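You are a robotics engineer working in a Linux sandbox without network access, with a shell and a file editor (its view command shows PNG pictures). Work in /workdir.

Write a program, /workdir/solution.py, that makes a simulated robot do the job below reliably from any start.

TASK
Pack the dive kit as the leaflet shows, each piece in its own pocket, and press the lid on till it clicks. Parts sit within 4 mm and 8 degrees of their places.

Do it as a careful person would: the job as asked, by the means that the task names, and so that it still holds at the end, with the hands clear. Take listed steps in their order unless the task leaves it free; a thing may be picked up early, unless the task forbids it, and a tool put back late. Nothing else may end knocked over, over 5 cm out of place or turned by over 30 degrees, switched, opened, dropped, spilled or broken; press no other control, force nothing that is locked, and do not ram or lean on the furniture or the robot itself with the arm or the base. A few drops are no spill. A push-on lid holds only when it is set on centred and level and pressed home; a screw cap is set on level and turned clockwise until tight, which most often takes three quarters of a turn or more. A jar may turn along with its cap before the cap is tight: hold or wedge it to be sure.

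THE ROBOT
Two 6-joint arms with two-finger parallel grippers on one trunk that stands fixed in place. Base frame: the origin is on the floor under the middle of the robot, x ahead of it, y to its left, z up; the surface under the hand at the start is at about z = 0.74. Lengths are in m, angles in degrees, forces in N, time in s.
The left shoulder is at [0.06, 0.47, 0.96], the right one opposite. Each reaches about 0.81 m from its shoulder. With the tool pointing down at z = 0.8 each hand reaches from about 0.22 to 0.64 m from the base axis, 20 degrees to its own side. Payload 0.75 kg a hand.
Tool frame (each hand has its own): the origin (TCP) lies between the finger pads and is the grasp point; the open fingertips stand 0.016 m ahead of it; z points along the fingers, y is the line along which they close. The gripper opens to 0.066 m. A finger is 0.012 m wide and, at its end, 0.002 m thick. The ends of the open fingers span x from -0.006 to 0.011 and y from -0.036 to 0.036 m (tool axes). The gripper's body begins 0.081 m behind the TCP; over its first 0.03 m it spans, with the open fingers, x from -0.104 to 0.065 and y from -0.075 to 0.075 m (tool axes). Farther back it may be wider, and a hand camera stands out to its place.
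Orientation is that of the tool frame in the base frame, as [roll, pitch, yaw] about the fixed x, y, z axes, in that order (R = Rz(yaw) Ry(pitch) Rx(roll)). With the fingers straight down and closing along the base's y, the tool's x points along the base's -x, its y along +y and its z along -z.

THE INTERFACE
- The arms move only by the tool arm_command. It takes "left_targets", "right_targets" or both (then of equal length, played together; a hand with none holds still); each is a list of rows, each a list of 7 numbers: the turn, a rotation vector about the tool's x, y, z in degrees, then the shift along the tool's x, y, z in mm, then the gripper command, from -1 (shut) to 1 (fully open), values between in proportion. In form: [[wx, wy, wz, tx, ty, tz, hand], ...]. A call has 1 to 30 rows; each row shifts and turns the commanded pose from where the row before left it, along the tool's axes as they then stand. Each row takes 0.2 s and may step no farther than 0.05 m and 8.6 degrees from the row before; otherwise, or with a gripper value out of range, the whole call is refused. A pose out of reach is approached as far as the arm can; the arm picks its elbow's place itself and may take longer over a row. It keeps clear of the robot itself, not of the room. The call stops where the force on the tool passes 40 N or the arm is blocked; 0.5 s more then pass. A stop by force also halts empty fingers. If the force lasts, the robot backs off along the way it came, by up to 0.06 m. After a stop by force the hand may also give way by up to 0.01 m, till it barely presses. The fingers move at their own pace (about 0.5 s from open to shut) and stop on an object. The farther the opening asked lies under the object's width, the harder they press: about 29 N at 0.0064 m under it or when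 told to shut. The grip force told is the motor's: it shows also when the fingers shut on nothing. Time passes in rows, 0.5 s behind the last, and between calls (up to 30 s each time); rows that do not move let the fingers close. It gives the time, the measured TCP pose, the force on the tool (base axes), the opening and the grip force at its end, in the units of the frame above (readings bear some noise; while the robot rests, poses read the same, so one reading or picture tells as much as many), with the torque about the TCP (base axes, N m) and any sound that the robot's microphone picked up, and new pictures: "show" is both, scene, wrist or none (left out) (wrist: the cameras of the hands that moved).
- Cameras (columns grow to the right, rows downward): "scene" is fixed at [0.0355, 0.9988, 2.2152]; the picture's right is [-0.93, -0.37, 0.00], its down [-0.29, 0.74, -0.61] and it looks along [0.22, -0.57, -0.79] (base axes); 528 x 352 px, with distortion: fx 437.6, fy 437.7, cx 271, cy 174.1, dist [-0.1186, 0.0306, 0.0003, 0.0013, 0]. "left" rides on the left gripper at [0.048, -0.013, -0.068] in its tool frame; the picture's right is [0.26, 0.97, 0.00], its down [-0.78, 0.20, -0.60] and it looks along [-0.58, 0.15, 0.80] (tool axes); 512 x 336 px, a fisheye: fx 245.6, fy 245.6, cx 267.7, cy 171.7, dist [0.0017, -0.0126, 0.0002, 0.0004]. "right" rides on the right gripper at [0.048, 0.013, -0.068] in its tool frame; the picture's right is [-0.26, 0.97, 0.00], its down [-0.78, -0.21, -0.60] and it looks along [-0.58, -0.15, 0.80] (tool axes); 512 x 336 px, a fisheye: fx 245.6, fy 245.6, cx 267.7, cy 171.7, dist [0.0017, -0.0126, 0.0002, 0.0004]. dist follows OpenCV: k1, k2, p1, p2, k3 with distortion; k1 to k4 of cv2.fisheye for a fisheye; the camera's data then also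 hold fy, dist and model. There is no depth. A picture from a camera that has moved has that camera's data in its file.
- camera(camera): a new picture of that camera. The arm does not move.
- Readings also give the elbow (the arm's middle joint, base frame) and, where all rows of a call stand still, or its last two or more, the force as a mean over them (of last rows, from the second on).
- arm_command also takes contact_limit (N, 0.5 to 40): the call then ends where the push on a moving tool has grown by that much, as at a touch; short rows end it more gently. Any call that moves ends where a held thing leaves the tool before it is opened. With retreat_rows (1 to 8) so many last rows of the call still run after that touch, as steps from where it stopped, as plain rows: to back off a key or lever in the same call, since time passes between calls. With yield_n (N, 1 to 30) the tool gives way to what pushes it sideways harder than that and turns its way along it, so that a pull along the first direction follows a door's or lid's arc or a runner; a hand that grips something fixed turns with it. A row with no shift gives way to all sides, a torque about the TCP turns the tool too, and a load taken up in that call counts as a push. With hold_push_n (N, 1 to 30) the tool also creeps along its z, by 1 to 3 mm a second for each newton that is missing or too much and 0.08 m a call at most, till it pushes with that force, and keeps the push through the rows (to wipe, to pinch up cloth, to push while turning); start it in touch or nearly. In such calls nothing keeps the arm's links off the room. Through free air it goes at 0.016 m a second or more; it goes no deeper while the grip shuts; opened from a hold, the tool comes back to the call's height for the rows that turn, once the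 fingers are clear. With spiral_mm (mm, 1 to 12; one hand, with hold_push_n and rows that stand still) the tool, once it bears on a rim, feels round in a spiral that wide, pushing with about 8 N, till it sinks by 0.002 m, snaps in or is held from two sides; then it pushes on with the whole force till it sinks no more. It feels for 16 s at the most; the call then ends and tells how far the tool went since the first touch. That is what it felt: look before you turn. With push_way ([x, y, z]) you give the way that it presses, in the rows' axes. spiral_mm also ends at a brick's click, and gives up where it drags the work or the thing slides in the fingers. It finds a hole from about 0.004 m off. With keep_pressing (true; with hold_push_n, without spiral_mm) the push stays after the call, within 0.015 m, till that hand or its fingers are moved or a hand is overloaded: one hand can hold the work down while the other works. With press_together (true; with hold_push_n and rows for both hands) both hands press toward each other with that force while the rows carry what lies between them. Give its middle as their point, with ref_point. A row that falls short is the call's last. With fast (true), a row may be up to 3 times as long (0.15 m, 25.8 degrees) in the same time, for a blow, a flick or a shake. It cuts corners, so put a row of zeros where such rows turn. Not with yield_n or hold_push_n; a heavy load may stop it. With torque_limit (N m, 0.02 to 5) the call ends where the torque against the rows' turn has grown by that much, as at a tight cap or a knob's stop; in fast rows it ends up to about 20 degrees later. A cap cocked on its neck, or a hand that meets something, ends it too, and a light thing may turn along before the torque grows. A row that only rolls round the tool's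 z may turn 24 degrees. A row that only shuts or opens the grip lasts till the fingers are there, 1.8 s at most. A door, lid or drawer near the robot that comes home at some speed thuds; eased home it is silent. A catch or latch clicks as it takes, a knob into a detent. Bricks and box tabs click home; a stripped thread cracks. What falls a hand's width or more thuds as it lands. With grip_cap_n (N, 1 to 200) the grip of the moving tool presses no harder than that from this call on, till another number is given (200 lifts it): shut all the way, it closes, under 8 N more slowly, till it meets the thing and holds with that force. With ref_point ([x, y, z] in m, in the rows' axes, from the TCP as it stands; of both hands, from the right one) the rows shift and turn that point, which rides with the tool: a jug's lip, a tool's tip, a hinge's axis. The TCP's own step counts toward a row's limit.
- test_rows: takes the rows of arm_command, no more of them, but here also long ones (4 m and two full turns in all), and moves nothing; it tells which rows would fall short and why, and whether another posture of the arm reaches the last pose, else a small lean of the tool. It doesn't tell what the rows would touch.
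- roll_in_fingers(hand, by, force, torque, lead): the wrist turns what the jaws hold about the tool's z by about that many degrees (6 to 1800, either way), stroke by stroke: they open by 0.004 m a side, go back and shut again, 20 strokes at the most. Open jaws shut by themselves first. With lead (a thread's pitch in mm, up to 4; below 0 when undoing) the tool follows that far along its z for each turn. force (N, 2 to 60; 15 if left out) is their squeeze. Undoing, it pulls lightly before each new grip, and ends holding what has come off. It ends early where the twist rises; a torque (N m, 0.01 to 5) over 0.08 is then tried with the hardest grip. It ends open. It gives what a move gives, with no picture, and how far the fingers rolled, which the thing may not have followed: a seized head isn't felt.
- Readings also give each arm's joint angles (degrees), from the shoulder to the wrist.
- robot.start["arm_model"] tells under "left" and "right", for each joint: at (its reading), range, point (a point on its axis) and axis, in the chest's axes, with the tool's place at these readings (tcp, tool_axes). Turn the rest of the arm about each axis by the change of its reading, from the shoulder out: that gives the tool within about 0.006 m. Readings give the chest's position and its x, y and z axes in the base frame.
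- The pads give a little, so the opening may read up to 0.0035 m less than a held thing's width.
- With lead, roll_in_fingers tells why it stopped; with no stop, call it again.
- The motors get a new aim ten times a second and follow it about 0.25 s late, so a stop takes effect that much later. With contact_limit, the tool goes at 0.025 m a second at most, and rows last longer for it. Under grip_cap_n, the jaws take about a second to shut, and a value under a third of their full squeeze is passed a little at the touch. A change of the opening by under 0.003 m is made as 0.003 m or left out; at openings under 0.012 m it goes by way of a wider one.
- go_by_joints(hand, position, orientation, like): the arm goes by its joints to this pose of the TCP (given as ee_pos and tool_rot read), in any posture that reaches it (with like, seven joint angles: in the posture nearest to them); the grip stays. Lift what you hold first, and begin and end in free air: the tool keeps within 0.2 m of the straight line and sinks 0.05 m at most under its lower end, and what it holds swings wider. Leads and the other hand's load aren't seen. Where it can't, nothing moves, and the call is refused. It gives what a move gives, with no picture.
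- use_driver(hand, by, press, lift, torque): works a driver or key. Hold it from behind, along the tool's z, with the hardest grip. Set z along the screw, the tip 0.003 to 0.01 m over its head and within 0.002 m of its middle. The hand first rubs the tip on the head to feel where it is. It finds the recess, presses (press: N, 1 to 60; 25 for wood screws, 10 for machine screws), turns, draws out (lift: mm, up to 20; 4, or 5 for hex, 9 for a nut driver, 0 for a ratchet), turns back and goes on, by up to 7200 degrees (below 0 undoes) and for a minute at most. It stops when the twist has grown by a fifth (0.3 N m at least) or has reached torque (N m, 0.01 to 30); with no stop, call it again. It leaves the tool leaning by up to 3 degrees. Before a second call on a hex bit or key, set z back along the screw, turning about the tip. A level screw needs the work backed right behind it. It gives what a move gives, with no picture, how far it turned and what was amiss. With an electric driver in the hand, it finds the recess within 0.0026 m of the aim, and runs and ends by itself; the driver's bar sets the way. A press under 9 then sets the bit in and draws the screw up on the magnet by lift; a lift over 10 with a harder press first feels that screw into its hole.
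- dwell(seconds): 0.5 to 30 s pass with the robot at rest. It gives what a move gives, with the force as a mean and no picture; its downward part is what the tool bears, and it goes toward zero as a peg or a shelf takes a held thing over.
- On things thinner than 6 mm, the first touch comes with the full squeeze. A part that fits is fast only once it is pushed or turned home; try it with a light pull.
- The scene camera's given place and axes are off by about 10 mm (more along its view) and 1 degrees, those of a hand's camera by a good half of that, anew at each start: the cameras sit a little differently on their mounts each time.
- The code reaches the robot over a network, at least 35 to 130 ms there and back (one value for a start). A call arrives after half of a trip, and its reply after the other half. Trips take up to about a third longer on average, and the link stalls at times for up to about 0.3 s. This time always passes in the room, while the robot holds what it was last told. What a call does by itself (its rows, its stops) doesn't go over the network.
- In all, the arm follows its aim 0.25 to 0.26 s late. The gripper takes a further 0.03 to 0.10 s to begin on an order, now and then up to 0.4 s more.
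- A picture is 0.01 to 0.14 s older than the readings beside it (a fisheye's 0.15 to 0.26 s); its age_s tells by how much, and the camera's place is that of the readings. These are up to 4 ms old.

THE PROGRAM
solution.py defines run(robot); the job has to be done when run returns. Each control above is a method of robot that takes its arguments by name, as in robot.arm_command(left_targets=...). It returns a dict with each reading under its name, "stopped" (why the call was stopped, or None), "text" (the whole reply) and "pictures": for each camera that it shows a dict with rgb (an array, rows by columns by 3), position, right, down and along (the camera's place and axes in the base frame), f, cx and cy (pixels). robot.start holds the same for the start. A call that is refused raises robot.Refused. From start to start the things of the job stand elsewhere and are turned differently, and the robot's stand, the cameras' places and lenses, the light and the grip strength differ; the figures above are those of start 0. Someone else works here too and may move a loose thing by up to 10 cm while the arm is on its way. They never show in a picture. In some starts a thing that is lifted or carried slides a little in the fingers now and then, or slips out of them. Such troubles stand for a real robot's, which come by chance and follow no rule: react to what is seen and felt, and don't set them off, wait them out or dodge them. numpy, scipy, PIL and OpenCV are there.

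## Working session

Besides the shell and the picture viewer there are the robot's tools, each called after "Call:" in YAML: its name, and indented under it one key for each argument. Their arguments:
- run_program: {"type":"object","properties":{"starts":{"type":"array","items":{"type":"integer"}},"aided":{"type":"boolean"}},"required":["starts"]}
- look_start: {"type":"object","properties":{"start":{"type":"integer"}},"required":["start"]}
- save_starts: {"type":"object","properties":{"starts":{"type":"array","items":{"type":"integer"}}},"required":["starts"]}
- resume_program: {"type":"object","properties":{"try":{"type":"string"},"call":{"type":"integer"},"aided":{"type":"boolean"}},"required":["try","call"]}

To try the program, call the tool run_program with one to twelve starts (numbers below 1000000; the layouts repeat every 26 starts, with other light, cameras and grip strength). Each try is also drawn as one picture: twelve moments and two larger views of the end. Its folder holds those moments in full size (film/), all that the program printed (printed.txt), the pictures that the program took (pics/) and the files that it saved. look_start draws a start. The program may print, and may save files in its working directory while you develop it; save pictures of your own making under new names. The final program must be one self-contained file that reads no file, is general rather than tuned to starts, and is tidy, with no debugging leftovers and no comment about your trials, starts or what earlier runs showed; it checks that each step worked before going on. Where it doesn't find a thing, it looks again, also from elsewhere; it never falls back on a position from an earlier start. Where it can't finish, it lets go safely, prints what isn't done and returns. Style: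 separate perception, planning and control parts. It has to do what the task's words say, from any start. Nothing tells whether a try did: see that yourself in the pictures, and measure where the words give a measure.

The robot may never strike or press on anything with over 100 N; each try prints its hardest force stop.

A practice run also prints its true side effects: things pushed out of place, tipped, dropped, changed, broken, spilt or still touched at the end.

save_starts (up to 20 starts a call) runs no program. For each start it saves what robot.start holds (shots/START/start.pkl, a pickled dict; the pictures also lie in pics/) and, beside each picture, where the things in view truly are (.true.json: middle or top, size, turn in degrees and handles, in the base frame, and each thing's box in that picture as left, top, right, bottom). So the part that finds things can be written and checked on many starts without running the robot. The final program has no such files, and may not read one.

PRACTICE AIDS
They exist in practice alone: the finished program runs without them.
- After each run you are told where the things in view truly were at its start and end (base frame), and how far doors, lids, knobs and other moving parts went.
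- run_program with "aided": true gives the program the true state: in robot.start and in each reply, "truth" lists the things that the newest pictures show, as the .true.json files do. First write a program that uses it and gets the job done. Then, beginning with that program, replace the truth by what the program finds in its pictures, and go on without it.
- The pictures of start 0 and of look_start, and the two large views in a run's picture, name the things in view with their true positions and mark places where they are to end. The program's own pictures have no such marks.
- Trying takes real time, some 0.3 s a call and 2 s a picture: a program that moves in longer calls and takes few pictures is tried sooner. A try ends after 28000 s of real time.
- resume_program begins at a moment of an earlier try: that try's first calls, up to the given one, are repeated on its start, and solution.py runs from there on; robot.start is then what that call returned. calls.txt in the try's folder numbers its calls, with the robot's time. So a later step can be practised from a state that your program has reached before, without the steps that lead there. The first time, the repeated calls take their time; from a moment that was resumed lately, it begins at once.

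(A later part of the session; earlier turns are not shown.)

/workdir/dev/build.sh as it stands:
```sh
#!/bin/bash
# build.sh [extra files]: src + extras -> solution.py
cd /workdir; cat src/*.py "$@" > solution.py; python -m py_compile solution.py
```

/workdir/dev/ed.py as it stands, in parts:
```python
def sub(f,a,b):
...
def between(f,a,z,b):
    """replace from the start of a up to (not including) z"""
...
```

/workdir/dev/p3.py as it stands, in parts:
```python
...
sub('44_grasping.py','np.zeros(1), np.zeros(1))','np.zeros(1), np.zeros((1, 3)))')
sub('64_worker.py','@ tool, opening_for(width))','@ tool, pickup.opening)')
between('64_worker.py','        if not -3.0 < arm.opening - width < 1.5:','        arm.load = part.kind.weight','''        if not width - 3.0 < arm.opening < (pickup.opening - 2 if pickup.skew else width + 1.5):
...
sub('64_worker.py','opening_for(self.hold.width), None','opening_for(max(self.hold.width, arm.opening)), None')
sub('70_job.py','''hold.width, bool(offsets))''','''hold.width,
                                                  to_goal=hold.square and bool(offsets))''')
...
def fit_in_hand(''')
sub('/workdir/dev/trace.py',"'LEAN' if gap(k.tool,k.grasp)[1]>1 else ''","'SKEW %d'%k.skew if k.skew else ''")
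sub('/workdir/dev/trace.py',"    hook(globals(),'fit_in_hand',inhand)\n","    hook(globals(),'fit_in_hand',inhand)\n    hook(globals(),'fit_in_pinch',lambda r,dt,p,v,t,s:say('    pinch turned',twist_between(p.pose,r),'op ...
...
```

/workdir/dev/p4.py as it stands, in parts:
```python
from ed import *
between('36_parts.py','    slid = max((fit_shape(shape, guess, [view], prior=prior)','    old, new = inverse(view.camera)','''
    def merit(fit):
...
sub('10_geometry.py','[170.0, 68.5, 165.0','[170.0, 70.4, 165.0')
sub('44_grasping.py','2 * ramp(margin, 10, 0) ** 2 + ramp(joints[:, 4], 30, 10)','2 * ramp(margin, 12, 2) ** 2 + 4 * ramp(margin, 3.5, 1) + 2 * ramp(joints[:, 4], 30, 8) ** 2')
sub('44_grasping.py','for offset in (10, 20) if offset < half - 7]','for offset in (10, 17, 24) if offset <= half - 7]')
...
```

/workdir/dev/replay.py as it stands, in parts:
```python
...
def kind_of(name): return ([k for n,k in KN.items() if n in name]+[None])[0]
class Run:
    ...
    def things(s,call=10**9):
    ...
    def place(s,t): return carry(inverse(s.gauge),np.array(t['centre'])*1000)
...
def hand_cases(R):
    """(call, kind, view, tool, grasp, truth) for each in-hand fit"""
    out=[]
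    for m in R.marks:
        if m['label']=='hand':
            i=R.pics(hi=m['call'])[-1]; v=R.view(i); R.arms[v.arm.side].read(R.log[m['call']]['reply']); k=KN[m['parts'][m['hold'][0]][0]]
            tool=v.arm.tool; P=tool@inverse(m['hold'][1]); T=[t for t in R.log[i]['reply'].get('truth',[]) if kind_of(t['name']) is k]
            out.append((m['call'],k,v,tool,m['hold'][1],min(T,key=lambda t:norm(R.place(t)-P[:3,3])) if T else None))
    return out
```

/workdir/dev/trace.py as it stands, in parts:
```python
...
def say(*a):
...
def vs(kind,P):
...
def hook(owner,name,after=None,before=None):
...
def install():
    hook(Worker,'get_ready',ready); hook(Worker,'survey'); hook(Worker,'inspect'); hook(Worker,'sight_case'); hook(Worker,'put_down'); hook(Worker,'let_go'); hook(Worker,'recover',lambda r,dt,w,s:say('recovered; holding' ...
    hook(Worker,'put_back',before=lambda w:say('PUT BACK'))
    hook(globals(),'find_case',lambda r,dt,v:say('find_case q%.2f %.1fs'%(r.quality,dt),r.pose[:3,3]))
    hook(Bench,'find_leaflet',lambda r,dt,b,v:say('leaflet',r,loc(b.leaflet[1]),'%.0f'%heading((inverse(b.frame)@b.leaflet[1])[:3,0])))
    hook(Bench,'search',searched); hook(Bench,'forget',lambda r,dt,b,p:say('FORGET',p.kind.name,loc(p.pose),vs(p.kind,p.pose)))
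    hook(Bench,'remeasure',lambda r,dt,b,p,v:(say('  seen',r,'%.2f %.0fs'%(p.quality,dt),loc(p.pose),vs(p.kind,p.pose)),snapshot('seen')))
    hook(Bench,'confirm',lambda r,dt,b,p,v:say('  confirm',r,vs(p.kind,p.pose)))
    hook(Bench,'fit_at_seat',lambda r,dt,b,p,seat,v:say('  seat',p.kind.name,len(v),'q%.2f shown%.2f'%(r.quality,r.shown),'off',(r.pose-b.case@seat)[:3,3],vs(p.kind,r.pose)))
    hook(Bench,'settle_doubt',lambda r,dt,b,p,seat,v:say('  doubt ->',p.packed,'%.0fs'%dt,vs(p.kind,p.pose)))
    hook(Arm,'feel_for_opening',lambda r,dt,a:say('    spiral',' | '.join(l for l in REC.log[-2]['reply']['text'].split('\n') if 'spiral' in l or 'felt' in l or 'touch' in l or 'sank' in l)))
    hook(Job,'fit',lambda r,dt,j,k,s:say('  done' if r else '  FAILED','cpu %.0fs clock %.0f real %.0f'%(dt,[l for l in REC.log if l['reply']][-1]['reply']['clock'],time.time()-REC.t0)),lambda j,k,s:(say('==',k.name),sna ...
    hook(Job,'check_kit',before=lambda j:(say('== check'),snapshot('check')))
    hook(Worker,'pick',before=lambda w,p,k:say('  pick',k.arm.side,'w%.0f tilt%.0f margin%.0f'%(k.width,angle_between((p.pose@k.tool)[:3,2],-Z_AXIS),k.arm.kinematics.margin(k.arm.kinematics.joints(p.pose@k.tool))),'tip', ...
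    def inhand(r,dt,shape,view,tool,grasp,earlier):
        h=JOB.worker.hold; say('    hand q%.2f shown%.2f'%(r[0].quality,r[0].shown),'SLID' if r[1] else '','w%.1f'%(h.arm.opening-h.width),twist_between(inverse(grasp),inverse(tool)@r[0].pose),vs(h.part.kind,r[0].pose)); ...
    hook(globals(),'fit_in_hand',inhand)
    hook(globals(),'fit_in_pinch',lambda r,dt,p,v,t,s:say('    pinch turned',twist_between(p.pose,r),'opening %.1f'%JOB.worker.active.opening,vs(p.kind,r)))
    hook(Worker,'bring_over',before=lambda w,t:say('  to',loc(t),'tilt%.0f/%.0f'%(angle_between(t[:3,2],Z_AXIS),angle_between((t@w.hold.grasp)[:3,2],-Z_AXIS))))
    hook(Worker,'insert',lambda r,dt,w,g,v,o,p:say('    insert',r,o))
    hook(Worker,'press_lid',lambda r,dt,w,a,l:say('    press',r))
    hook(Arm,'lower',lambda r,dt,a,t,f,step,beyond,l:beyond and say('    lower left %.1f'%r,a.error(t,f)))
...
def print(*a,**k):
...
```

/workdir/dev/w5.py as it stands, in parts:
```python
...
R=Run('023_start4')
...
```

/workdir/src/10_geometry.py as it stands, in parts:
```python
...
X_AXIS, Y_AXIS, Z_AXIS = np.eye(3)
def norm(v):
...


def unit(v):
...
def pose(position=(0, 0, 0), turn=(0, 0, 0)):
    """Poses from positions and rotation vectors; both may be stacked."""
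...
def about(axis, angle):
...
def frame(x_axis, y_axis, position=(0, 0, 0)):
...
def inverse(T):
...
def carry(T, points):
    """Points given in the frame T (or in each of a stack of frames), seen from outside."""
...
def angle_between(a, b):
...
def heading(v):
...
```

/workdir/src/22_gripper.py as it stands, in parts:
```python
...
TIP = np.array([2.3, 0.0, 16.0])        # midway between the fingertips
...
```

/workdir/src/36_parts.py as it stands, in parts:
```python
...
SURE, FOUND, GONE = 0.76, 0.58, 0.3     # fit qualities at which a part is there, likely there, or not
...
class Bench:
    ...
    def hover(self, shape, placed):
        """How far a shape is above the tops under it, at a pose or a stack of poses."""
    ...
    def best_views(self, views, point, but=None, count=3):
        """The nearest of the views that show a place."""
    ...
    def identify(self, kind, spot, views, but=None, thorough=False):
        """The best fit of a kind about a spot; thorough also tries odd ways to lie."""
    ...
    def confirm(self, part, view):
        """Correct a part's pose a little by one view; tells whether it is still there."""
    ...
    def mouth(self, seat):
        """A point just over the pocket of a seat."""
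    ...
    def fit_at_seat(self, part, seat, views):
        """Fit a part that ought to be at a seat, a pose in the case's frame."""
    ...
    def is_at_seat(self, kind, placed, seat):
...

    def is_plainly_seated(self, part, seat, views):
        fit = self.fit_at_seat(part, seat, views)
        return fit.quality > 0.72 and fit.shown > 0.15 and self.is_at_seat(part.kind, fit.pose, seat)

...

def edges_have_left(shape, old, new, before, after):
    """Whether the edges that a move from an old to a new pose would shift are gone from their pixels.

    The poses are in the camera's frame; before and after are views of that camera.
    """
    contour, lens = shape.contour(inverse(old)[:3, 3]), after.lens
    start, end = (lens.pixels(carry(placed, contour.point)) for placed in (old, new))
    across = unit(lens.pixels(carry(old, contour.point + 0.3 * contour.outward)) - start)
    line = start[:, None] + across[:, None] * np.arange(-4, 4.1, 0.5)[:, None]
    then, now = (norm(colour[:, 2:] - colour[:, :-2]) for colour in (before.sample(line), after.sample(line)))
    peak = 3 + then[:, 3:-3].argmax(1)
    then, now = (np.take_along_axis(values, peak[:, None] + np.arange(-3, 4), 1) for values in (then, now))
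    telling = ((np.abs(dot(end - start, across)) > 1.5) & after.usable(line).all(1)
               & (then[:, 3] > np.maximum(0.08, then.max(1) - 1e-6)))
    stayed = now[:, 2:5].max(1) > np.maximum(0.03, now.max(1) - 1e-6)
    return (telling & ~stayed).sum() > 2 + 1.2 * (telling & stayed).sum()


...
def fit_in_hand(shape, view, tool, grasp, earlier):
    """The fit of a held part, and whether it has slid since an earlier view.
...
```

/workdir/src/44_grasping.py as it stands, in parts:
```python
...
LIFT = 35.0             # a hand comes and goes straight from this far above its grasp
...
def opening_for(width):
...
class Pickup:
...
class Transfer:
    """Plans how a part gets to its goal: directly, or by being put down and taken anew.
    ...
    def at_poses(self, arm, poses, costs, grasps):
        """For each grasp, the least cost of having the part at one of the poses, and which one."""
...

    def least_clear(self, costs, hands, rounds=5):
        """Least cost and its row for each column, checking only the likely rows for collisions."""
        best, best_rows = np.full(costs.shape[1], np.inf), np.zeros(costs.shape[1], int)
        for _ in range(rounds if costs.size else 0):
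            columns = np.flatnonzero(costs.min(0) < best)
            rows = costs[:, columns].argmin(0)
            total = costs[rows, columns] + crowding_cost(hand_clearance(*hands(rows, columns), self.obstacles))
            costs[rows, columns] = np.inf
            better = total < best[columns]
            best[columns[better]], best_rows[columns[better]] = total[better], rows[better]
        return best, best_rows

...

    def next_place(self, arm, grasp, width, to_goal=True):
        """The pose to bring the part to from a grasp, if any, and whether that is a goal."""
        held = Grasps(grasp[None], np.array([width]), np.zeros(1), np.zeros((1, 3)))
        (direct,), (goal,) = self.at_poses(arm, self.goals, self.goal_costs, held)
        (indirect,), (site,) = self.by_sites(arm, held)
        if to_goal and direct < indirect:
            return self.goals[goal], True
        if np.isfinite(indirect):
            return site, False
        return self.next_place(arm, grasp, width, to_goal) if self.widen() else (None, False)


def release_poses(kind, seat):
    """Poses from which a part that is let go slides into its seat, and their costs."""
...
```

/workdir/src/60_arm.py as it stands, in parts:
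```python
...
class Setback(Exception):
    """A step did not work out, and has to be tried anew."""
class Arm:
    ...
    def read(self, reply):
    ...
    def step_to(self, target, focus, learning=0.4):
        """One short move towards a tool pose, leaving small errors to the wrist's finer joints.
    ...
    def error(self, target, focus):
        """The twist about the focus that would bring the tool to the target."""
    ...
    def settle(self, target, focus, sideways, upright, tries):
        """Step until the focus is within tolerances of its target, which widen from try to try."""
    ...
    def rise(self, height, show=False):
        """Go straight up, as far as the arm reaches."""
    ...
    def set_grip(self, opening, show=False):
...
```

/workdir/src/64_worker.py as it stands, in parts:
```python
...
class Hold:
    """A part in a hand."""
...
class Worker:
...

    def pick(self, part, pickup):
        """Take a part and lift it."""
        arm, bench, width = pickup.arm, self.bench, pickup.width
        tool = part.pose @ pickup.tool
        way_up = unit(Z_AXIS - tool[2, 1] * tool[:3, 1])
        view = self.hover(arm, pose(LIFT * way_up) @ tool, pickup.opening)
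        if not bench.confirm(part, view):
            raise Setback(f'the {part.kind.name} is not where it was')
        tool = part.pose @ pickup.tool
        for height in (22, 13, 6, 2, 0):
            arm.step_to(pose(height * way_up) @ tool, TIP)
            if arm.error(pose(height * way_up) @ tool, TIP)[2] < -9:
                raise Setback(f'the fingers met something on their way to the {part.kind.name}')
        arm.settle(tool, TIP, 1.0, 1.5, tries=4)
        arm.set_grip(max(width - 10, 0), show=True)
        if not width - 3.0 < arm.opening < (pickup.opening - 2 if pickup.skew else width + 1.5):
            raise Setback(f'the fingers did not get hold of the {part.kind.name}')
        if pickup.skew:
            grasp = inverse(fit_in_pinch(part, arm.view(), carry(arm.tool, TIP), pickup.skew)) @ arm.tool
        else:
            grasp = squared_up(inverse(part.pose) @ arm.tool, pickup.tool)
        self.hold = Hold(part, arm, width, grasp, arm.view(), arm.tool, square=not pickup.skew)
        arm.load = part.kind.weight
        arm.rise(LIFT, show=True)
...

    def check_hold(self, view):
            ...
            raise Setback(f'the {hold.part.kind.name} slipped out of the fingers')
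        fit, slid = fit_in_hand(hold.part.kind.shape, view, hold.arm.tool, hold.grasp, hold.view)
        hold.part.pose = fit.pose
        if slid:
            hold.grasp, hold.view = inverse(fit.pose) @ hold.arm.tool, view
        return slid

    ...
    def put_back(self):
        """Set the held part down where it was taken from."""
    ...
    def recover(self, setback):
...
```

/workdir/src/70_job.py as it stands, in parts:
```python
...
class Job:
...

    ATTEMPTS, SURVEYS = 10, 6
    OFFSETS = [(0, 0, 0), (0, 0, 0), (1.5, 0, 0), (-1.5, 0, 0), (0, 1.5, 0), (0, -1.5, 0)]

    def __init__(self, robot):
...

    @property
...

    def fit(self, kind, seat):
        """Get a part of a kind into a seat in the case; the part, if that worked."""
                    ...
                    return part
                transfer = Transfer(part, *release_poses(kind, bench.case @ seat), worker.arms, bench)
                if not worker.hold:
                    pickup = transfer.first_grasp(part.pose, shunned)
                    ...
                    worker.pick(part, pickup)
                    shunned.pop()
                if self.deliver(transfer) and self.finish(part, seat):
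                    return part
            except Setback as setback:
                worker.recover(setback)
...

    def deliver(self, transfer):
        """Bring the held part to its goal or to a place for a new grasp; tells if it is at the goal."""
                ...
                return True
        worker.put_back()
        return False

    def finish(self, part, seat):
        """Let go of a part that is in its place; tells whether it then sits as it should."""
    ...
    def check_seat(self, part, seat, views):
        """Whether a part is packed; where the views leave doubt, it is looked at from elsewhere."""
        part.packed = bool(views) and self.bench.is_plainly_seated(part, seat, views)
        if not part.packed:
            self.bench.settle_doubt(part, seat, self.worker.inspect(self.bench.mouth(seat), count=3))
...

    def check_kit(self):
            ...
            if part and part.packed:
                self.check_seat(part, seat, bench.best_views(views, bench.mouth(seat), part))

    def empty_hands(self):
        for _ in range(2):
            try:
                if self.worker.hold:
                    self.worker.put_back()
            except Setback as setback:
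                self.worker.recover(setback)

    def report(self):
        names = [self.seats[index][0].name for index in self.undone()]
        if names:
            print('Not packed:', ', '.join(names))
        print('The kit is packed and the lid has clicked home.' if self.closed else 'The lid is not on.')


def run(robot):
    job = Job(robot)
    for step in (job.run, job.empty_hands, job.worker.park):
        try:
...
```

```bash
cd /workdir/dev; cat > p5.py <<'EOF'
from ed import *
sub('44_grasping.py','''    def least_clear(self, costs, hands, rounds=5):
        """Least cost and its row for each column, checking only the likely rows for collisions."""
        best, best_rows = np.full(costs.shape[1], np.inf), np.zeros(costs.shape[1], int)
        for _ in range(rounds if costs.size else 0):
            columns = np.flatnonzero(costs.min(0) < best)
''','''    def least_clear(self, costs, hands):
        """Least cost and its row for each column, checking only the likely rows for collisions."""
        best, best_rows = np.full(costs.shape[1], np.inf), np.zeros(costs.shape[1], int)
        for done in range(len(costs)):
            columns = np.flatnonzero(costs.min(0) < best)
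            if not len(columns) or (done >= 5 and done * len(columns) > 600):
                break
''')
sub('44_grasping.py','''    def next_place(''','''    def steadying_grasp(self, placed, way):
        """The best way to take a round part where it stands so that the fingers shut along a way."""
        poses = pose(placed[:3, 3]) @ about(Z_AXIS, heading(way) + np.array([75, 90, 105, -75, -90, -105]))
        options = []
        for arm in self.arms:
            costs, turns = self.at_poses(arm, poses, np.tile((0.5, 0.0, 0.5), 2), self.grasps)
            index = (costs + self.grasps.cost).argmin()
            tool, width = poses[turns[index]] @ self.grasps.tool[index], self.grasps.width[index]
            options.append((costs[index], Pickup(arm, inverse(placed) @ tool, width, opening_for(width), 0)))
        cost, best = min(options, key=lambda option: option[0])
        return best if np.isfinite(cost) else None

    def next_place(''')
between('64_worker.py','''    def pick(self, part, pickup):''','''        if pickup.skew:
            grasp =''','''    def pinch(self, part, pickup, confirm=True):
        """Bring the open fingers down round a part and shut them on it."""
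        arm, width = pickup.arm, pickup.width
        tool = part.pose @ pickup.tool
        way_up = unit(Z_AXIS - tool[2, 1] * tool[:3, 1])
        view = self.hover(arm, pose(LIFT * way_up) @ tool, pickup.opening)
        if confirm and not self.bench.confirm(part, view):
            raise Setback(f'the {part.kind.name} is not where it was')
        tool = part.pose @ pickup.tool
        for height in (22, 13, 6, 2, 0):
            arm.step_to(pose(height * way_up) @ tool, TIP)
            if arm.error(pose(height * way_up) @ tool, TIP)[2] < -9:
                raise Setback(f'the fingers met something on their way to the {part.kind.name}')
        arm.settle(tool, TIP, 1.0, 1.5, tries=4)
        arm.set_grip(max(width - 10, 0), show=True)
        if not width - 3.0 < arm.opening < (pickup.opening - 2 if pickup.skew else width + 1.5):
            raise Setback(f'the fingers did not get hold of the {part.kind.name}')

    def steady(self, part, pickup):
        """Shut the fingers on a part and let it go again, which stands it upright."""
        self.pinch(part, pickup, confirm=False)
        pickup.arm.set_grip(pickup.opening)
        pickup.arm.rise(LIFT)

    def pick(self, part, pickup):
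        """Take a part and lift it."""
        arm = pickup.arm
        self.pinch(part, pickup)
''')
sub('64_worker.py','Hold(part, arm, width, grasp,','Hold(part, arm, pickup.width, grasp,')
sub('64_worker.py','''        fit, slid = fit_in_hand(hold.part.kind.shape, view, hold.arm.tool, hold.grasp, hold.view)
        hold.part.pose = fit.pose
        if slid:
            hold.grasp, hold.view = inverse(fit.pose) @ hold.arm.tool, view
''','''        tool = hold.arm.kinematics.tool(view.joints)
        fit, slid = fit_in_hand(hold.part.kind.shape, view, tool, hold.grasp, hold.view)
        hold.part.pose = hold.arm.tool @ inverse(tool) @ fit.pose
        if slid:
            hold.grasp, hold.view = inverse(fit.pose) @ tool, view
''')
between('36_parts.py','''    def is_plainly_seated(''','''def edges_have_left''','''    def lean(self, part, seat):
        """How far the place where a packed part is gripped lies to the side of where it ought to."""
        middle = part.kind.grips[0].middle
        return (carry(part.pose, middle) - carry(self.case @ seat, middle)) * (1, 1, 0)

    def check_plainly(self, part, seat, views):
        """Note a part as packed if the views plainly show it so."""
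        fit = self.fit_at_seat(part, seat, views)
        if fit.quality > 0.72 and fit.shown > 0.15 and self.is_at_seat(part.kind, fit.pose, seat):
            part.pose, part.packed = fit.pose, True

    def settle_doubt(self, part, seat, views):
        """Weigh a part's seat against other ways to lie there, and note whether it is packed."""
        fit = self.fit_at_seat(part, seat, views)
        other = self.identify(part.kind, fit.pose[:3, 3], views, part, thorough=fit.quality < 0.45)
        if other.quality > max(FOUND, fit.quality + 0.05) and other.evidence > 1.2 * fit.evidence:
            fit = other
        part.pose, part.packed = fit.pose, fit.quality > GONE and self.is_at_seat(part.kind, fit.pose, seat)


''')
sub('70_job.py','''        part.packed = bool(views) and self.bench.is_plainly_seated(part, seat, views)
''','''        part.packed = False
        if views:
            self.bench.check_plainly(part, seat, views)
''')
sub('70_job.py','''                self.check_seat(part, seat, bench.best_views(views, bench.mouth(seat), part))
''','''                self.check_seat(part, seat, bench.best_views(views, bench.mouth(seat), part))
                if part.kind.lead:
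                    self.straighten(part, seat)

    def straighten(self, part, seat):
        """Stand a packed part upright if it leans on its thin end."""
        worker, bench = self.worker, self.bench
        for _ in range(2):
            lean = bench.lean(part, seat)
            if not part.packed or norm(lean) < self.MOST_LEAN:
                return
            part.pose = pose(0.3 * lean) @ bench.case @ seat
            pickup = self.transfer(part, seat).steadying_grasp(part.pose, lean)
            try:
                if pickup:
                    worker.steady(part, pickup)
            except Setback as setback:
                worker.recover(setback)
            self.check_seat(part, seat, [])
''')
sub('70_job.py','''    ATTEMPTS, SURVEYS = 10, 6
''','''    ATTEMPTS, SURVEYS = 10, 6
    MOST_LEAN = 1.25
''')
sub('70_job.py','''                transfer = Transfer(part, *release_poses(kind, bench.case @ seat), worker.arms, bench)
''','''                transfer = self.transfer(part, seat)
''')
sub('70_job.py','''                    shunned.pop()
                if self.deliver(transfer) and self.finish(part, seat):
                    return part
''','''                arrived = self.deliver(transfer)
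                shunned.clear()
                if arrived and self.finish(part, seat):
                    return part
''')
sub('70_job.py','''    def fit(self, kind, seat):''','''    def transfer(self, part, seat):
        return Transfer(part, *release_poses(part.kind, self.bench.case @ seat), self.worker.arms, self.bench)

    def fit(self, kind, seat):''')
sub('70_job.py','''        worker.put_back()
        return False
''','''        worker.put_back()
        raise Setback(f'the {transfer.kind.name} has to be taken anew')
''')
sub('/workdir/dev/trace.py','''    hook(Worker,'put_back',''','''    hook(Worker,'steady',before=lambda w,p,k:say('  STEADY',k.arm.side,'tilt%.0f'%angle_between((p.pose@k.tool)[:3,2],-Z_AXIS))); hook(Bench,'lean',lambda r,dt,b,p,s:say('  lean',r,vs(p.kind,p.pose)))
    hook(Worker,'put_back',''')
sub('/workdir/dev/replay.py','''R.arms[v.arm.side].read(R.log[m['call']]['reply']); ''','')
EOF
python p5.py && python w5.py 2>&1 | grep -v -E "margin|up|room" ; python plansim.py "[3,16]" | tail -40
```

```text
153 [16.2  0.   0.4]
 sites 106 105 292 [14.4]
True 0.016976118087768555 0
176 [16.2 -0.   0.9]
 sites 107 106 292 [14.4]
True 0.01775979995727539 0
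 3 housing   5.3s  | r t32 m 5 e40 w33 tip[15 -3 14] > r t45 m16 e68 [ -30. -146.]z1 | l t20 m29 e94 w58 tip[0 0 2] > l t20 m 9 e49 drop 6 tilt 0
 3 camera    1.8s  | r t40 m13 e70 w46 tip[10  0  1] > r t41 m 5 e42 drop 6 tilt 10
 3 charger   8.2s  | r t44 m18 e84 w44 tip[0 0 2] > r t40 m 7 e45 drop 6 tilt 0
 3 light     1.9s  | r t10 m32 e117 w40 tip[0 0 6] > r t10 m16 e54 drop 0 tilt 0
 3 buckle    5.3s  | r t13 m23 e142 w16 tip[0 0 6] > r t20 m19 e62 drop 0 tilt 0
 3 buckle    6.6s  | r t 0 m25 e77 w16 tip[0 0 6] > r t 0 m18 e57 drop 0 tilt 0
 3 float     3.7s  | r t30 m25 e85 w28 tip[10  0  0] > r t30 m 6 e39 drop 9 tilt 0
 3 red filt  7.9s  | r t 0 m27 e77 w10 tip[0 0 7] > r t 0 m17 e58 [  30. -146.]z1 | l t 0 m13 e56 w10 tip[ 0  0 11] > l t 0 m17 e63 drop 0 tilt 0
 3 purple f  8.5s  | r t 0 m29 e82 w10 tip[0 0 7] > r t 0 m17 e58 [  30. -146.]z1 | l t 0 m13 e56 w10 tip[ 0  0 11] > l t 0 m13 e55 drop 0 tilt 0
 3 orange f  3.9s  | r t55 m26 e95 w52 tip[ 0  0 17] > r t55 m 5 e46 drop 9 tilt 0
 3 battery  10.1s  | r t50 m29 e113 w11 tip[-5  0 10] > r t50 m 4 e42 drop 3 tilt 0
 3 battery   9.9s  | r t35 m 9 e51 w11 tip[0 0 6] > r t35 m 8 e44 drop 3 tilt 0
 3 battery   8.4s  | r t25 m16 e63 w11 tip[0 0 6] > r t25 m11 e47 drop 3 tilt 0
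 3 screw     1.8s  | r t33 m17 e82 w25 tip[ 0  0 18] > r t60 m 9 e60 drop 0 tilt 0
 3 screw     4.0s  | r t 0 m14 e56 w25 tip[ 0  0 16] > r t18 m18 e66 [  60. -146.]z0 | r t42 m12 e64 w25 tip[ 0  0 14] > r t30 m22 e69 drop 0 tilt 0
 3 lid       0.3s  | l t25 m10 e56 w16 tip[ 0  0 25] > l t25 m13 e48 drop 0 tilt 0
   legs 20 time 88
16 housing   4.1s  | r t25 m 8 e48 w58 tip[17  0  2] > r t25 m16 e63 [ -30. -146.]z1 | l t30 m25 e90 w58 tip[-10   0   5] > l t30 m10 e39 drop 6 tilt 4
16 camera   13.8s  | r t42 m 4 e47 LEAN22 w46 tip[-17   0   3] > r t49 m17 e78 [ 310. -100.]z1 | r t15 m34 e99 w46 tip[-10   0  -3] > r t15 m13 e58 [  30. -146.]z1 | l t45 m10 e97 w46 tip[-17   0   1] > l t46 m 7 e40 drop 6 tilt 10
16 charger   3.5s  | r t42 m12 e63 w50 tip[  0 -15   8] > r t50 m 7 e52 drop 0 tilt 0
16 light     1.9s  | r t 3 m29 e131 w40 tip[0 0 4] > r t20 m15 e55 drop 3 tilt 0
16 buckle    7.5s  | r t30 m22 e99 w16 tip[0 0 6] > r t30 m14 e57 drop 0 tilt 0
16 buckle    7.1s  | r t15 m41 e111 w16 tip[0 0 6] > r t15 m17 e59 drop 0 tilt 0
16 float     3.5s  | r t45 m 7 e65 w28 tip[24  0  4] > r t45 m 5 e44 drop 6 tilt 0
16 red filt  6.7s  | r t10 m25 e75 w10 tip[0 0 7] > r t10 m15 e56 [  30. -146.]z1 | l t10 m15 e57 w10 tip[ 0  0 11] > l t10 m21 e57 drop 0 tilt 0
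16 purple f  6.9s  | r t 0 m21 e66 w10 tip[0 0 7] > r t 0 m15 e57 [  60. -146.]z1 | l t15 m15 e54 w10 tip[ 0  0 11] > l t15 m20 e56 drop 0 tilt 0
16 orange f  7.4s  | r t 5 m18 e61 w10 tip[0 0 7] > r t 5 m18 e62 [  60. -146.]z1 | l t20 m19 e57 w10 tip[ 0  0 11] > l t20 m19 e54 drop 3 tilt 0
16 battery  12.4s  | r t 0 m25 e77 w11 tip[0 0 2] > r t 0 m15 e57 [  60. -146.]z1 | l t30 m22 e68 w11 tip[0 0 6] > l t30 m17 e53 drop 3 tilt 0
16 battery   5.3s  | r t50 m22 e85 w32 tip[ 0  0 12] > r t50 m 3 e42 drop 6 tilt 0Traceback (most recent call last):
  File "/workdir/dev/plansim.py", line 51, in <module>
    for s in eval(sys.argv[1]): simulate(s,sys.argv[2:])
                                ~~~~~~~~^^^^^^^^^^^^^^^^
  File "/workdir/dev/plansim.py", line 36, in simulate
    t0=time.time(); part=min([p for p in parts if p.kind is kind and not p.packed],key=lambda p:gap(p.pose,seat)[0])
                         ~~~^^^^^^^^^^^^^^^^^^^^^^^^^^^^^^^^^^^^^^^^^^^^^^^^^^^^^^^^^^^^^^^^^^^^^^^^^^^^^^^^^^^^^^^^
ValueError: min() iterable argument is empty
```

```bash
cd /workdir; dev/build.sh dev/trace.py
```

```text
(no output)
```

Call:
run_program:
  starts: [9,10,11,12,13,14]
  aided: true

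```text
start 9: the program ran to its end; ended at 1704 s after 841 calls; force stops 0; side effects: none; picture: runs/024_start9/film.png
truly, at the start (base frame, m): silver housing middle [0.694, -0.168, 0.768], turned 11.0 degrees; kit camera middle [0.625, -0.301, 0.763], turned 82.0 degrees; twin charger middle [0.505, -0.561, 0.754], turned 149.0 degrees; yellow float middle [0.407, 0.017, 0.762], turned 116.0 degrees; green dive light middle [0.446, -0.313, 0.763], turned 149.0 degrees; blue buckle middle [0.605, -0.499, 0.753], turned -165.0 degrees; blue buckle middle [0.393, -0.227, 0.761], turned 0.0 degrees; red filter middle [0.55, -0.21, 0.774], turned 0.0 degrees; purple filter middle [0.55, -0.24, 0.774], turned 0.0 degrees; orange filter middle [0.55, -0.18, 0.774], turned 0.0 degrees; white battery middle [0.725, -0.412, 0.745], turned 87.0 degrees; white battery middle [0.55, -0.315, 0.769], turned 0.0 degrees; white battery middle [0.55, -0.345, 0.769], turned 0.0 degrees; black knob screw middle [0.431, -0.391, 0.761], turned -64.0 degrees; black knob screw middle [0.782, -0.411, 0.749], turned -15.0 degrees; clear case lid middle [0.55, 0.308, 0.779], turned 0.0 degrees
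truly, at the end (base frame, m): silver housing middle [0.609, 0.118, 0.786], turned -90.0 degrees; kit camera middle [0.611, 0.034, 0.789], turned -89.0 degrees; twin charger middle [0.611, -0.034, 0.788], turned -90.0 degrees; yellow float middle [0.494, 0.097, 0.787], turned 90.0 degrees; green dive light middle [0.546, -0.059, 0.787], turned 69.0 degrees; blue buckle middle [0.495, -0.061, 0.79], turned -90.0 degrees; blue buckle middle [0.495, 0.0, 0.79], turned -90.0 degrees; red filter middle [0.547, 0.144, 0.782], turned -180.0 degrees; purple filter middle [0.547, 0.116, 0.782], turned 0.0 degrees; orange filter middle [0.545, 0.089, 0.782], turned -180.0 degrees; white battery middle [0.547, -0.004, 0.786], turned 180.0 degrees; white battery middle [0.546, 0.052, 0.786], turned 1.0 degrees; white battery middle [0.546, 0.023, 0.786], turned 0.0 degrees; black knob screw middle [0.59, -0.087, 0.783], turned -175.0 degrees; black knob screw middle [0.628, -0.088, 0.783], turned 179.0 degrees; clear case lid middle [0.56, 0.03, 0.812], turned -90.0 degrees
Setback: stopped in row 5 (left hand): the held thing left the tool; the commanded pose is now the measured one
The kit is packed and the lid has clicked home.

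start 10: the program ran to its end; ended at 1481 s after 754 calls; force stops 0; side effects: none; picture: runs/024_start10/film.png
truly, at the start (base frame, m): silver housing middle [0.364, -0.04, 0.768], turned -99.0 degrees; kit camera middle [0.598, -0.259, 0.763], turned 41.0 degrees; twin charger middle [0.521, -0.431, 0.762], turned 87.0 degrees; yellow float middle [0.405, -0.183, 0.762], turned -64.0 degrees; green dive light middle [0.361, -0.52, 0.755], turned -40.0 degrees; blue buckle middle [0.316, -0.237, 0.759], turned 22.0 degrees; blue buckle middle [0.548, -0.505, 0.753], turned -147.0 degrees; red filter middle [0.5, -0.21, 0.774], turned 0.0 degrees; purple filter middle [0.5, -0.24, 0.774], turned 0.0 degrees; orange filter middle [0.5, -0.18, 0.774], turned 0.0 degrees; white battery middle [0.605, -0.389, 0.765], turned 52.0 degrees; white battery middle [0.472, -0.386, 0.765], turned -95.0 degrees; white battery middle [0.5, -0.345, 0.769], turned 0.0 degrees; black knob screw middle [0.622, -0.544, 0.762], turned -26.0 degrees; black knob screw middle [0.593, -0.438, 0.761], turned 127.0 degrees; clear case lid middle [0.5, 0.308, 0.779], turned 0.0 degrees
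truly, at the end (base frame, m): silver housing middle [0.56, 0.12, 0.786], turned -90.0 degrees; kit camera middle [0.561, 0.034, 0.789], turned -91.0 degrees; twin charger middle [0.561, -0.033, 0.788], turned 90.0 degrees; yellow float middle [0.445, 0.099, 0.787], turned 90.0 degrees; green dive light middle [0.496, -0.058, 0.787], turned 94.0 degrees; blue buckle middle [0.445, 0.0, 0.79], turned -90.0 degrees; blue buckle middle [0.444, -0.06, 0.79], turned 90.0 degrees; red filter middle [0.497, 0.145, 0.782], turned 1.0 degrees; purple filter middle [0.497, 0.117, 0.782], turned 0.0 degrees; orange filter middle [0.496, 0.089, 0.782], turned 0.0 degrees; white battery middle [0.497, -0.004, 0.786], turned 0.0 degrees; white battery middle [0.496, 0.024, 0.786], turned 0.0 degrees; white battery middle [0.496, 0.053, 0.786], turned -180.0 degrees; black knob screw middle [0.541, -0.087, 0.783], turned -55.0 degrees; black knob screw middle [0.579, -0.088, 0.783], turned 109.0 degrees; clear case lid middle [0.511, 0.031, 0.812], turned -90.0 degrees
The kit is packed and the lid has clicked home.

start 11: the program ran to its end; ended at 1545 s after 741 calls; force stops 0; side effects: none; picture: runs/024_start11/film.png
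truly, at the start (base frame, m): silver housing middle [0.642, -0.189, 0.768], turned -138.0 degrees; kit camera middle [0.64, -0.319, 0.763], turned -180.0 degrees; twin charger middle [0.751, -0.364, 0.754], turned -163.0 degrees; yellow float middle [0.358, -0.185, 0.762], turned 130.0 degrees; green dive light middle [0.501, -0.534, 0.755], turned 145.0 degrees; blue buckle middle [0.618, -0.422, 0.761], turned 20.0 degrees; blue buckle middle [0.405, -0.312, 0.761], turned -115.0 degrees; red filter middle [0.5, -0.21, 0.774], turned 0.0 degrees; purple filter middle [0.5, -0.24, 0.774], turned 0.0 degrees; orange filter middle [0.5, -0.18, 0.774], turned 0.0 degrees; white battery middle [0.329, -0.263, 0.765], turned 3.0 degrees; white battery middle [0.5, -0.315, 0.769], turned 0.0 degrees; white battery middle [0.5, -0.345, 0.769], turned 0.0 degrees; black knob screw middle [0.545, -0.423, 0.761], turned -107.0 degrees; black knob screw middle [0.573, -0.321, 0.761], turned 153.0 degrees; clear case lid middle [0.5, 0.308, 0.779], turned 0.0 degrees
truly, at the end (base frame, m): silver housing middle [0.56, 0.119, 0.786], turned -90.0 degrees; kit camera middle [0.56, 0.033, 0.789], turned -90.0 degrees; twin charger middle [0.559, -0.035, 0.788], turned -90.0 degrees; yellow float middle [0.443, 0.098, 0.787], turned -90.0 degrees; green dive light middle [0.496, -0.057, 0.787], turned -173.0 degrees; blue buckle middle [0.444, -0.059, 0.79], turned 90.0 degrees; blue buckle middle [0.443, 0.0, 0.79], turned 90.0 degrees; red filter middle [0.497, 0.144, 0.782], turned 180.0 degrees; purple filter middle [0.496, 0.117, 0.782], turned 0.0 degrees; orange filter middle [0.496, 0.089, 0.782], turned 180.0 degrees; white battery middle [0.496, 0.052, 0.786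], turned 180.0 degrees; white battery middle [0.495, 0.023, 0.786], turned 180.0 degrees; white battery middle [0.496, -0.004, 0.786], turned 179.0 degrees; black knob screw middle [0.54, -0.088, 0.783], turned 171.0 degrees; black knob screw middle [0.577, -0.089, 0.783], turned -164.0 degrees; clear case lid middle [0.51, 0.03, 0.812], turned 90.0 degrees
The kit is packed and the lid has clicked home.

start 12: the program ran to its end; ended at 1428 s after 691 calls; force stops 0; side effects: none; picture: runs/024_start12/film.png
truly, at the start (base frame, m): silver housing middle [0.652, -0.239, 0.768], turned 104.0 degrees; kit camera middle [0.748, -0.33, 0.755], turned 145.0 degrees; twin charger middle [0.591, -0.442, 0.762], turned 76.0 degrees; yellow float middle [0.351, 0.002, 0.762], turned -128.0 degrees; green dive light middle [0.405, -0.295, 0.763], turned 45.0 degrees; blue buckle middle [0.367, -0.391, 0.761], turned -103.0 degrees; blue buckle middle [0.341, -0.263, 0.761], turned 167.0 degrees; red filter middle [0.5, -0.26, 0.774], turned 0.0 degrees; purple filter middle [0.5, -0.29, 0.774], turned 0.0 degrees; orange filter middle [0.5, -0.23, 0.774], turned 0.0 degrees; white battery middle [0.398, -0.525, 0.757], turned 165.0 degrees; white battery middle [0.5, -0.365, 0.769], turned 0.0 degrees; white battery middle [0.5, -0.395, 0.769], turned 0.0 degrees; black knob screw middle [0.664, -0.501, 0.76], turned -72.0 degrees; black knob screw middle [0.379, -0.564, 0.762], turned 69.0 degrees; clear case lid middle [0.475, 0.251, 0.779], turned -177.0 degrees
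truly, at the end (base frame, m): silver housing middle [0.56, 0.068, 0.786], turned -91.0 degrees; kit camera middle [0.561, -0.016, 0.789], turned -90.0 degrees; twin charger middle [0.559, -0.085, 0.788], turned 90.0 degrees; yellow float middle [0.444, 0.047, 0.787], turned -90.0 degrees; green dive light middle [0.496, -0.109, 0.787], turned 46.0 degrees; blue buckle middle [0.443, -0.111, 0.79], turned 90.0 degrees; blue buckle middle [0.445, -0.051, 0.79], turned -90.0 degrees; red filter middle [0.495, 0.095, 0.782], turned -180.0 degrees; purple filter middle [0.495, 0.066, 0.782], turned 0.0 degrees; orange filter middle [0.495, 0.038, 0.782], turned 0.0 degrees; white battery middle [0.496, -0.055, 0.786], turned 0.0 degrees; white battery middle [0.496, 0.001, 0.786], turned -180.0 degrees; white battery middle [0.495, -0.027, 0.786], turned 180.0 degrees; black knob screw middle [0.579, -0.139, 0.783], turned -175.0 degrees; black knob screw middle [0.54, -0.139, 0.783], turned -111.0 degrees; clear case lid middle [0.51, -0.021, 0.812], turned 90.0 degrees
The kit is packed and the lid has clicked home.

start 13: the program ran to its end; ended at 1387 s after 682 calls; force stops 0; side effects: none; picture: runs/024_start13/film.png
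truly, at the start (base frame, m): silver housing middle [0.575, -0.257, 0.768], turned -82.0 degrees; kit camera middle [0.635, -0.443, 0.76], turned -36.0 degrees; twin charger middle [0.481, -0.526, 0.759], turned 100.0 degrees; yellow float middle [0.319, -0.207, 0.762], turned -8.0 degrees; green dive light middle [0.327, -0.571, 0.755], turned -113.0 degrees; blue buckle middle [0.288, -0.358, 0.761], turned -105.0 degrees; blue buckle middle [0.719, -0.338, 0.753], turned -145.0 degrees; red filter middle [0.45, -0.26, 0.774], turned 0.0 degrees; purple filter middle [0.45, -0.29, 0.774], turned 0.0 degrees; orange filter middle [0.45, -0.23, 0.774], turned 0.0 degrees; white battery middle [0.567, -0.542, 0.756], turned -72.0 degrees; white battery middle [0.398, -0.359, 0.765], turned -31.0 degrees; white battery middle [0.43, -0.44, 0.765], turned 100.0 degrees; black knob screw middle [0.339, -0.439, 0.761], turned 2.0 degrees; black knob screw middle [0.316, -0.268, 0.761], turned -61.0 degrees; clear case lid middle [0.45, 0.258, 0.779], turned 0.0 degrees
truly, at the end (base frame, m): silver housing middle [0.51, 0.068, 0.786], turned -91.0 degrees; kit camera middle [0.509, -0.015, 0.789], turned -90.0 degrees; twin charger middle [0.51, -0.084, 0.788], turned -90.0 degrees; yellow float middle [0.393, 0.048, 0.787], turned 90.0 degrees; green dive light middle [0.446, -0.107, 0.787], turned -11.0 degrees; blue buckle middle [0.395, -0.049, 0.79], turned 90.0 degrees; blue buckle middle [0.394, -0.11, 0.79], turned -90.0 degrees; red filter middle [0.447, 0.095, 0.782], turned 0.0 degrees; purple filter middle [0.445, 0.067, 0.782], turned 0.0 degrees; orange filter middle [0.447, 0.039, 0.782], turned 0.0 degrees; white battery middle [0.445, -0.054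, 0.786], turned -180.0 degrees; white battery middle [0.446, 0.003, 0.786], turned 0.0 degrees; white battery middle [0.446, -0.025, 0.786], turned 0.0 degrees; black knob screw middle [0.489, -0.138, 0.783], turned -169.0 degrees; black knob screw middle [0.527, -0.138, 0.783], turned -148.0 degrees; clear case lid middle [0.46, -0.019, 0.812], turned 90.0 degrees
Setback: a pose was out of reach
The kit is packed and the lid has clicked home.

start 14: the program ran to its end; ended at 1466 s after 707 calls; force stops 0; side effects: none; picture: runs/024_start14/film.png
truly, at the start (base frame, m): silver housing middle [0.711, -0.376, 0.76], turned 180.0 degrees; kit camera middle [0.602, -0.35, 0.763], turned -31.0 degrees; twin charger middle [0.353, -0.409, 0.762], turned -132.0 degrees; yellow float middle [0.359, -0.252, 0.762], turned 166.0 degrees; green dive light middle [0.643, -0.154, 0.763], turned -88.0 degrees; blue buckle middle [0.315, -0.172, 0.757], turned 90.0 degrees; blue buckle middle [0.542, -0.512, 0.753], turned 165.0 degrees; red filter middle [0.5, -0.21, 0.774], turned 0.0 degrees; purple filter middle [0.5, -0.24, 0.774], turned 0.0 degrees; orange filter middle [0.5, -0.18, 0.774], turned 0.0 degrees; white battery middle [0.631, -0.253, 0.765], turned 117.0 degrees; white battery middle [0.5, -0.315, 0.769], turned 0.0 degrees; white battery middle [0.5, -0.345, 0.769], turned 0.0 degrees; black knob screw middle [0.361, -0.065, 0.761], turned -178.0 degrees; black knob screw middle [0.588, -0.448, 0.77], turned -95.0 degrees; clear case lid middle [0.468, 0.341, 0.779], turned 1.0 degrees
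truly, at the end (base frame, m): silver housing middle [0.559, 0.116, 0.786], turned -89.0 degrees; kit camera middle [0.559, 0.034, 0.789], turned -90.0 degrees; twin charger middle [0.559, -0.035, 0.788], turned 90.0 degrees; yellow float middle [0.443, 0.097, 0.787], turned -90.0 degrees; green dive light middle [0.496, -0.058, 0.787], turned -150.0 degrees; blue buckle middle [0.444, 0.0, 0.79], turned -90.0 degrees; blue buckle middle [0.444, -0.061, 0.79], turned 90.0 degrees; red filter middle [0.495, 0.145, 0.782], turned 0.0 degrees; purple filter middle [0.496, 0.116, 0.782], turned 0.0 degrees; orange filter middle [0.495, 0.089, 0.782], turned 0.0 degrees; white battery middle [0.496, 0.051, 0.786], turned 180.0 degrees; white battery middle [0.495, 0.023, 0.786], turned -180.0 degrees; white battery middle [0.495, -0.005, 0.786], turned 180.0 degrees; black knob screw middle [0.577, -0.089, 0.783], turned -166.0 degrees; black knob screw middle [0.54, -0.088, 0.783], turned 69.0 degrees; clear case lid middle [0.509, 0.029, 0.812], turned 90.0 degrees
The kit is packed and the lid has clicked home.
```

```bash
cd /workdir; cat > dev/odd.sh <<'EOF'
#!/bin/bash
# odd.sh RUN: the unusual lines of traced runs
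for r in /workdir/runs/$1_*; do echo $(basename $r); grep -E "PRINT Set|PUT BACK|SLID|insert False|spiral  *the|doubt -> False|FORGET|<<<|SKEW|FAILED|REFUSED|STEADY|  lean|Traceback|Error" $r/trace.txt | cut -c1-130; done
EOF
chmod +x dev/odd.sh; dev/odd.sh 024; cat > dev/ends.py <<'EOF'
from replay import *
for d in sorted(glob.glob('/workdir/runs/%s_*'%sys.argv[1])):
    R=Run(d.split('/')[-1]+'/'[:0]); T=R.things()
    last={}
    for l in R.log:
        for t in (l['reply'] or {}).get('truth',[]):
            if kind_of(t['name']) and norm((R.place(t)-R.frame[:3,3])[:2])<150 and t['centre'][2]<0.815: last[(t['name'],tuple(np.round(np.array(t['centre'][:2])/0.013)))]=t['tilt']
    fin=[l for l in R.log if l['reply'] and l['reply'].get('truth')][-1]['reply']['truth']
    F=[max(norm(np.array(l['reply'][h+'_contact_force'])) for h in('left','right')) for l in R.log if l['reply']]
    print(d.split('/')[-1],'tilts',[(t['name'].split()[-1],t['tilt']) for t in fin if kind_of(t['name']) and t['tilt']>1],'n',len(fin),'maxF %.0f'%max(F))
EOF
cd dev; python ends.py 024
```

```text
024_start10
 682   lean [-0.3 -1.6  0. ] err[-0.5 -0.6  0.1] yaw0.0 tilt1/3
 682   STEADY right tilt30
 697   lean [ 0.5 -0.3  0. ] err[ 0.1  0.4 -0. ] yaw0.0 tilt0/1
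 701   lean [-1.   1.4  0. ] err[-0.  -0.3  0. ] yaw0.0 tilt2/3
 701   STEADY right tilt30
 715   lean [0.6 0.5 0. ] err[ 0.1 -0.   0.8] yaw0.0 tilt1/0
024_start11
 229 FORGET buckle [452 108 -27] err[ 0.1 -0.4  0.4] yaw-0.0 tilt0/0
 537     hand q0.74 shown0.70 SLID w-0.9 [ 3.7  0.  -4.2 -0.2  3.9  0.8] err[-0.9 -0.5  5.8] yaw-0.6 tilt4/0 <<<
 540     hand q0.48 shown0.73  w-0.9 [ 0.2  0.   0.2  0.2 -0.8 -0.4] err[-0.2  0.1  5.8] yaw-0.6 tilt1/4 <<<
 667   lean [-1.3  0.8  0. ] err[-0.5  0.5  0.2] yaw0.0 tilt2/3
 667   STEADY right tilt20
 684   lean [-0.6 -0.3  0. ] err[0.  0.7 1.4] yaw0.0 tilt1/0
 687   lean [-1.3 -1.7  0. ] err[-0.5 -0.3  1.5] yaw0.0 tilt2/6
 687   STEADY right tilt25
 702   lean [0.3 0.2 0. ] err[-0.3 -0.9  1.6] yaw0.0 tilt0/0
024_start12
 104   pick right w46 tilt50 margin4 tip [17.  0.  1.] SKEW 15
 640   lean [0.6 0.2 0. ] err[0.2 0.5 1.3] yaw0.0 tilt0/0
 640   lean [ 0.1 -0.3  0. ] err[0.8 0.2 1. ] yaw0.0 tilt1/0
024_start13
  45    found battery 0.73 [522 107 -31] err[ 0.4 -0.1  0.7] yaw0.0 tilt0/90 <<<
 317     hand q0.94 shown0.90 SLID w-1.0 [ 3.   0.   3.8  0.  12.3 -0.1] err[ 0.6  3.6 -0.5] yaw-0.1 tilt13/0 <<<
 321     hand q0.91 shown0.90  w-1.0 [ 0.2  0.   0.2  0.1 -0.8 -0.2] err[ 2.8  2.8 -2.8] yaw-0.3 tilt1/12 <<<
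 490     hand q0.62 shown0.67  w-1.1 [ 0.1 -0.2 -0.3 -0.2 -0.5  0.1] err[-0.1 -0.8  0.8] yaw0.0 tilt1/179 <<<
 509   seat battery 1 q0.91 shown0.89 off [-0.8 -0.6  1.3] err[ 0.2 -0.5  1.3] yaw0.0 tilt2/180 <<<
 520 PRINT Setback: a pose was out of reach
 603   seat battery 3 q0.88 shown0.69 off [-0.5 -0.3  0.1] err[-0.4 -0.1  0.2] yaw0.0 tilt1/180 <<<
 603   lean [-0.4 -0.2  0. ] err[-0.1  0.1  0.7] yaw0.0 tilt0/0
 606   lean [ 1.9 -0.8  0. ] err[ 0.7 -0.3  0.1] yaw0.0 tilt2/5
 606   STEADY right tilt30
 621   lean [-0.4 -0.3  0. ] err[ 0.  -0.   0.9] yaw0.0 tilt1/0
024_start14
  46    found buckle 0.87 [ 201 -195  -29] err[0.3 0.6 1.8] yaw0.3 tilt21/30 <<<
 154   seat camera 3 q0.64 shown0.77 off [1.  0.8 1.5] err[0.9 0.8 2. ] yaw0.5 tilt5/0 <<<
 154   doubt -> True 2s err[0.9 0.8 2. ] yaw0.5 tilt5/0 <<<
 495     hand q0.73 shown0.70 SLID w-0.9 [ 4.7 -0.  -6.4 -0.2  4.6  0.4] err[-0.4 -0.3  8.4] yaw-0.0 tilt5/0 <<<
 498     hand q0.79 shown0.70  w-0.9 [ 0.1 -0.  -0.2  0.  -0.2 -0.1] err[0.1 0.1 8.4] yaw0.1 tilt1/5 <<<
 665   lean [-0.4 -0.3  0. ] err[0.  0.2 0.6] yaw0.0 tilt1/0
 665   lean [0.2 0.6 0. ] err[-0.5 -0.2  1.2] yaw0.0 tilt0/0
024_start9
  82 PRINT Setback: stopped in row 5 (left hand): the held thing left the tool; the commanded pose is now the measured one
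  84 FORGET housing [ 174 -132  -30] err[ 13.5   4.2 -35. ] yaw6.5 tilt4/1 <<<
 176   seat camera 3 q0.60 shown0.72 off [1.8 0.2 2.3] err[1.8 0.2 2.8] yaw0.2 tilt8/0 <<<
 176   doubt -> False 2s err[1.8 0.2 2.8] yaw0.2 tilt8/0 <<<
 371     hand q0.86 shown0.51  w-1.2 [ 0.7 -0.7  0.3  0.1 -0.2 -0.3] err[0.2 0.8 4.1] yaw0.2 tilt0/1 <<<
 382     insert False (0, 0, 0)
 384     hand q0.84 shown0.51  w-1.2 [ 0.8 -0.7  0.3  0.1 -0.2 -0.3] err[0.4 1.1 4. ] yaw0.0 tilt0/1 <<<
 438     hand q0.86 shown0.52  w-1.2 [ 0.7 -0.7  0.3 -0.6 -0.4 -0.1] err[-0.4  0.9  5.6] yaw0.5 tilt1/1 <<<
 473     hand q0.81 shown0.59  w-1.2 [ 1.5  0.6  0.4  0.9 -0.  -0.3] err[-0.5 -1.3  5.3] yaw0.3 tilt1/1 <<<
 599     spiral the left tool went since the first touch: [-0.0016, 0.0009, -0.0165] | stopped in row 2 (left hand): it sank and b
 799   lean [-0.6 -0.4  0. ] err[ 0.2 -0.   1. ] yaw0.0 tilt1/0
 799   lean [-0.5  0.4  0. ] err[ 0.3 -0.4  1.1] yaw0.0 tilt1/0
024_start10 tilts [] n 16 maxF 27
024_start11 tilts [] n 16 maxF 27
024_start12 tilts [] n 16 maxF 25
024_start13 tilts [('battery', 180)] n 16 maxF 24
024_start14 tilts [] n 16 maxF 24
024_start9 tilts [] n 16 maxF 26
```

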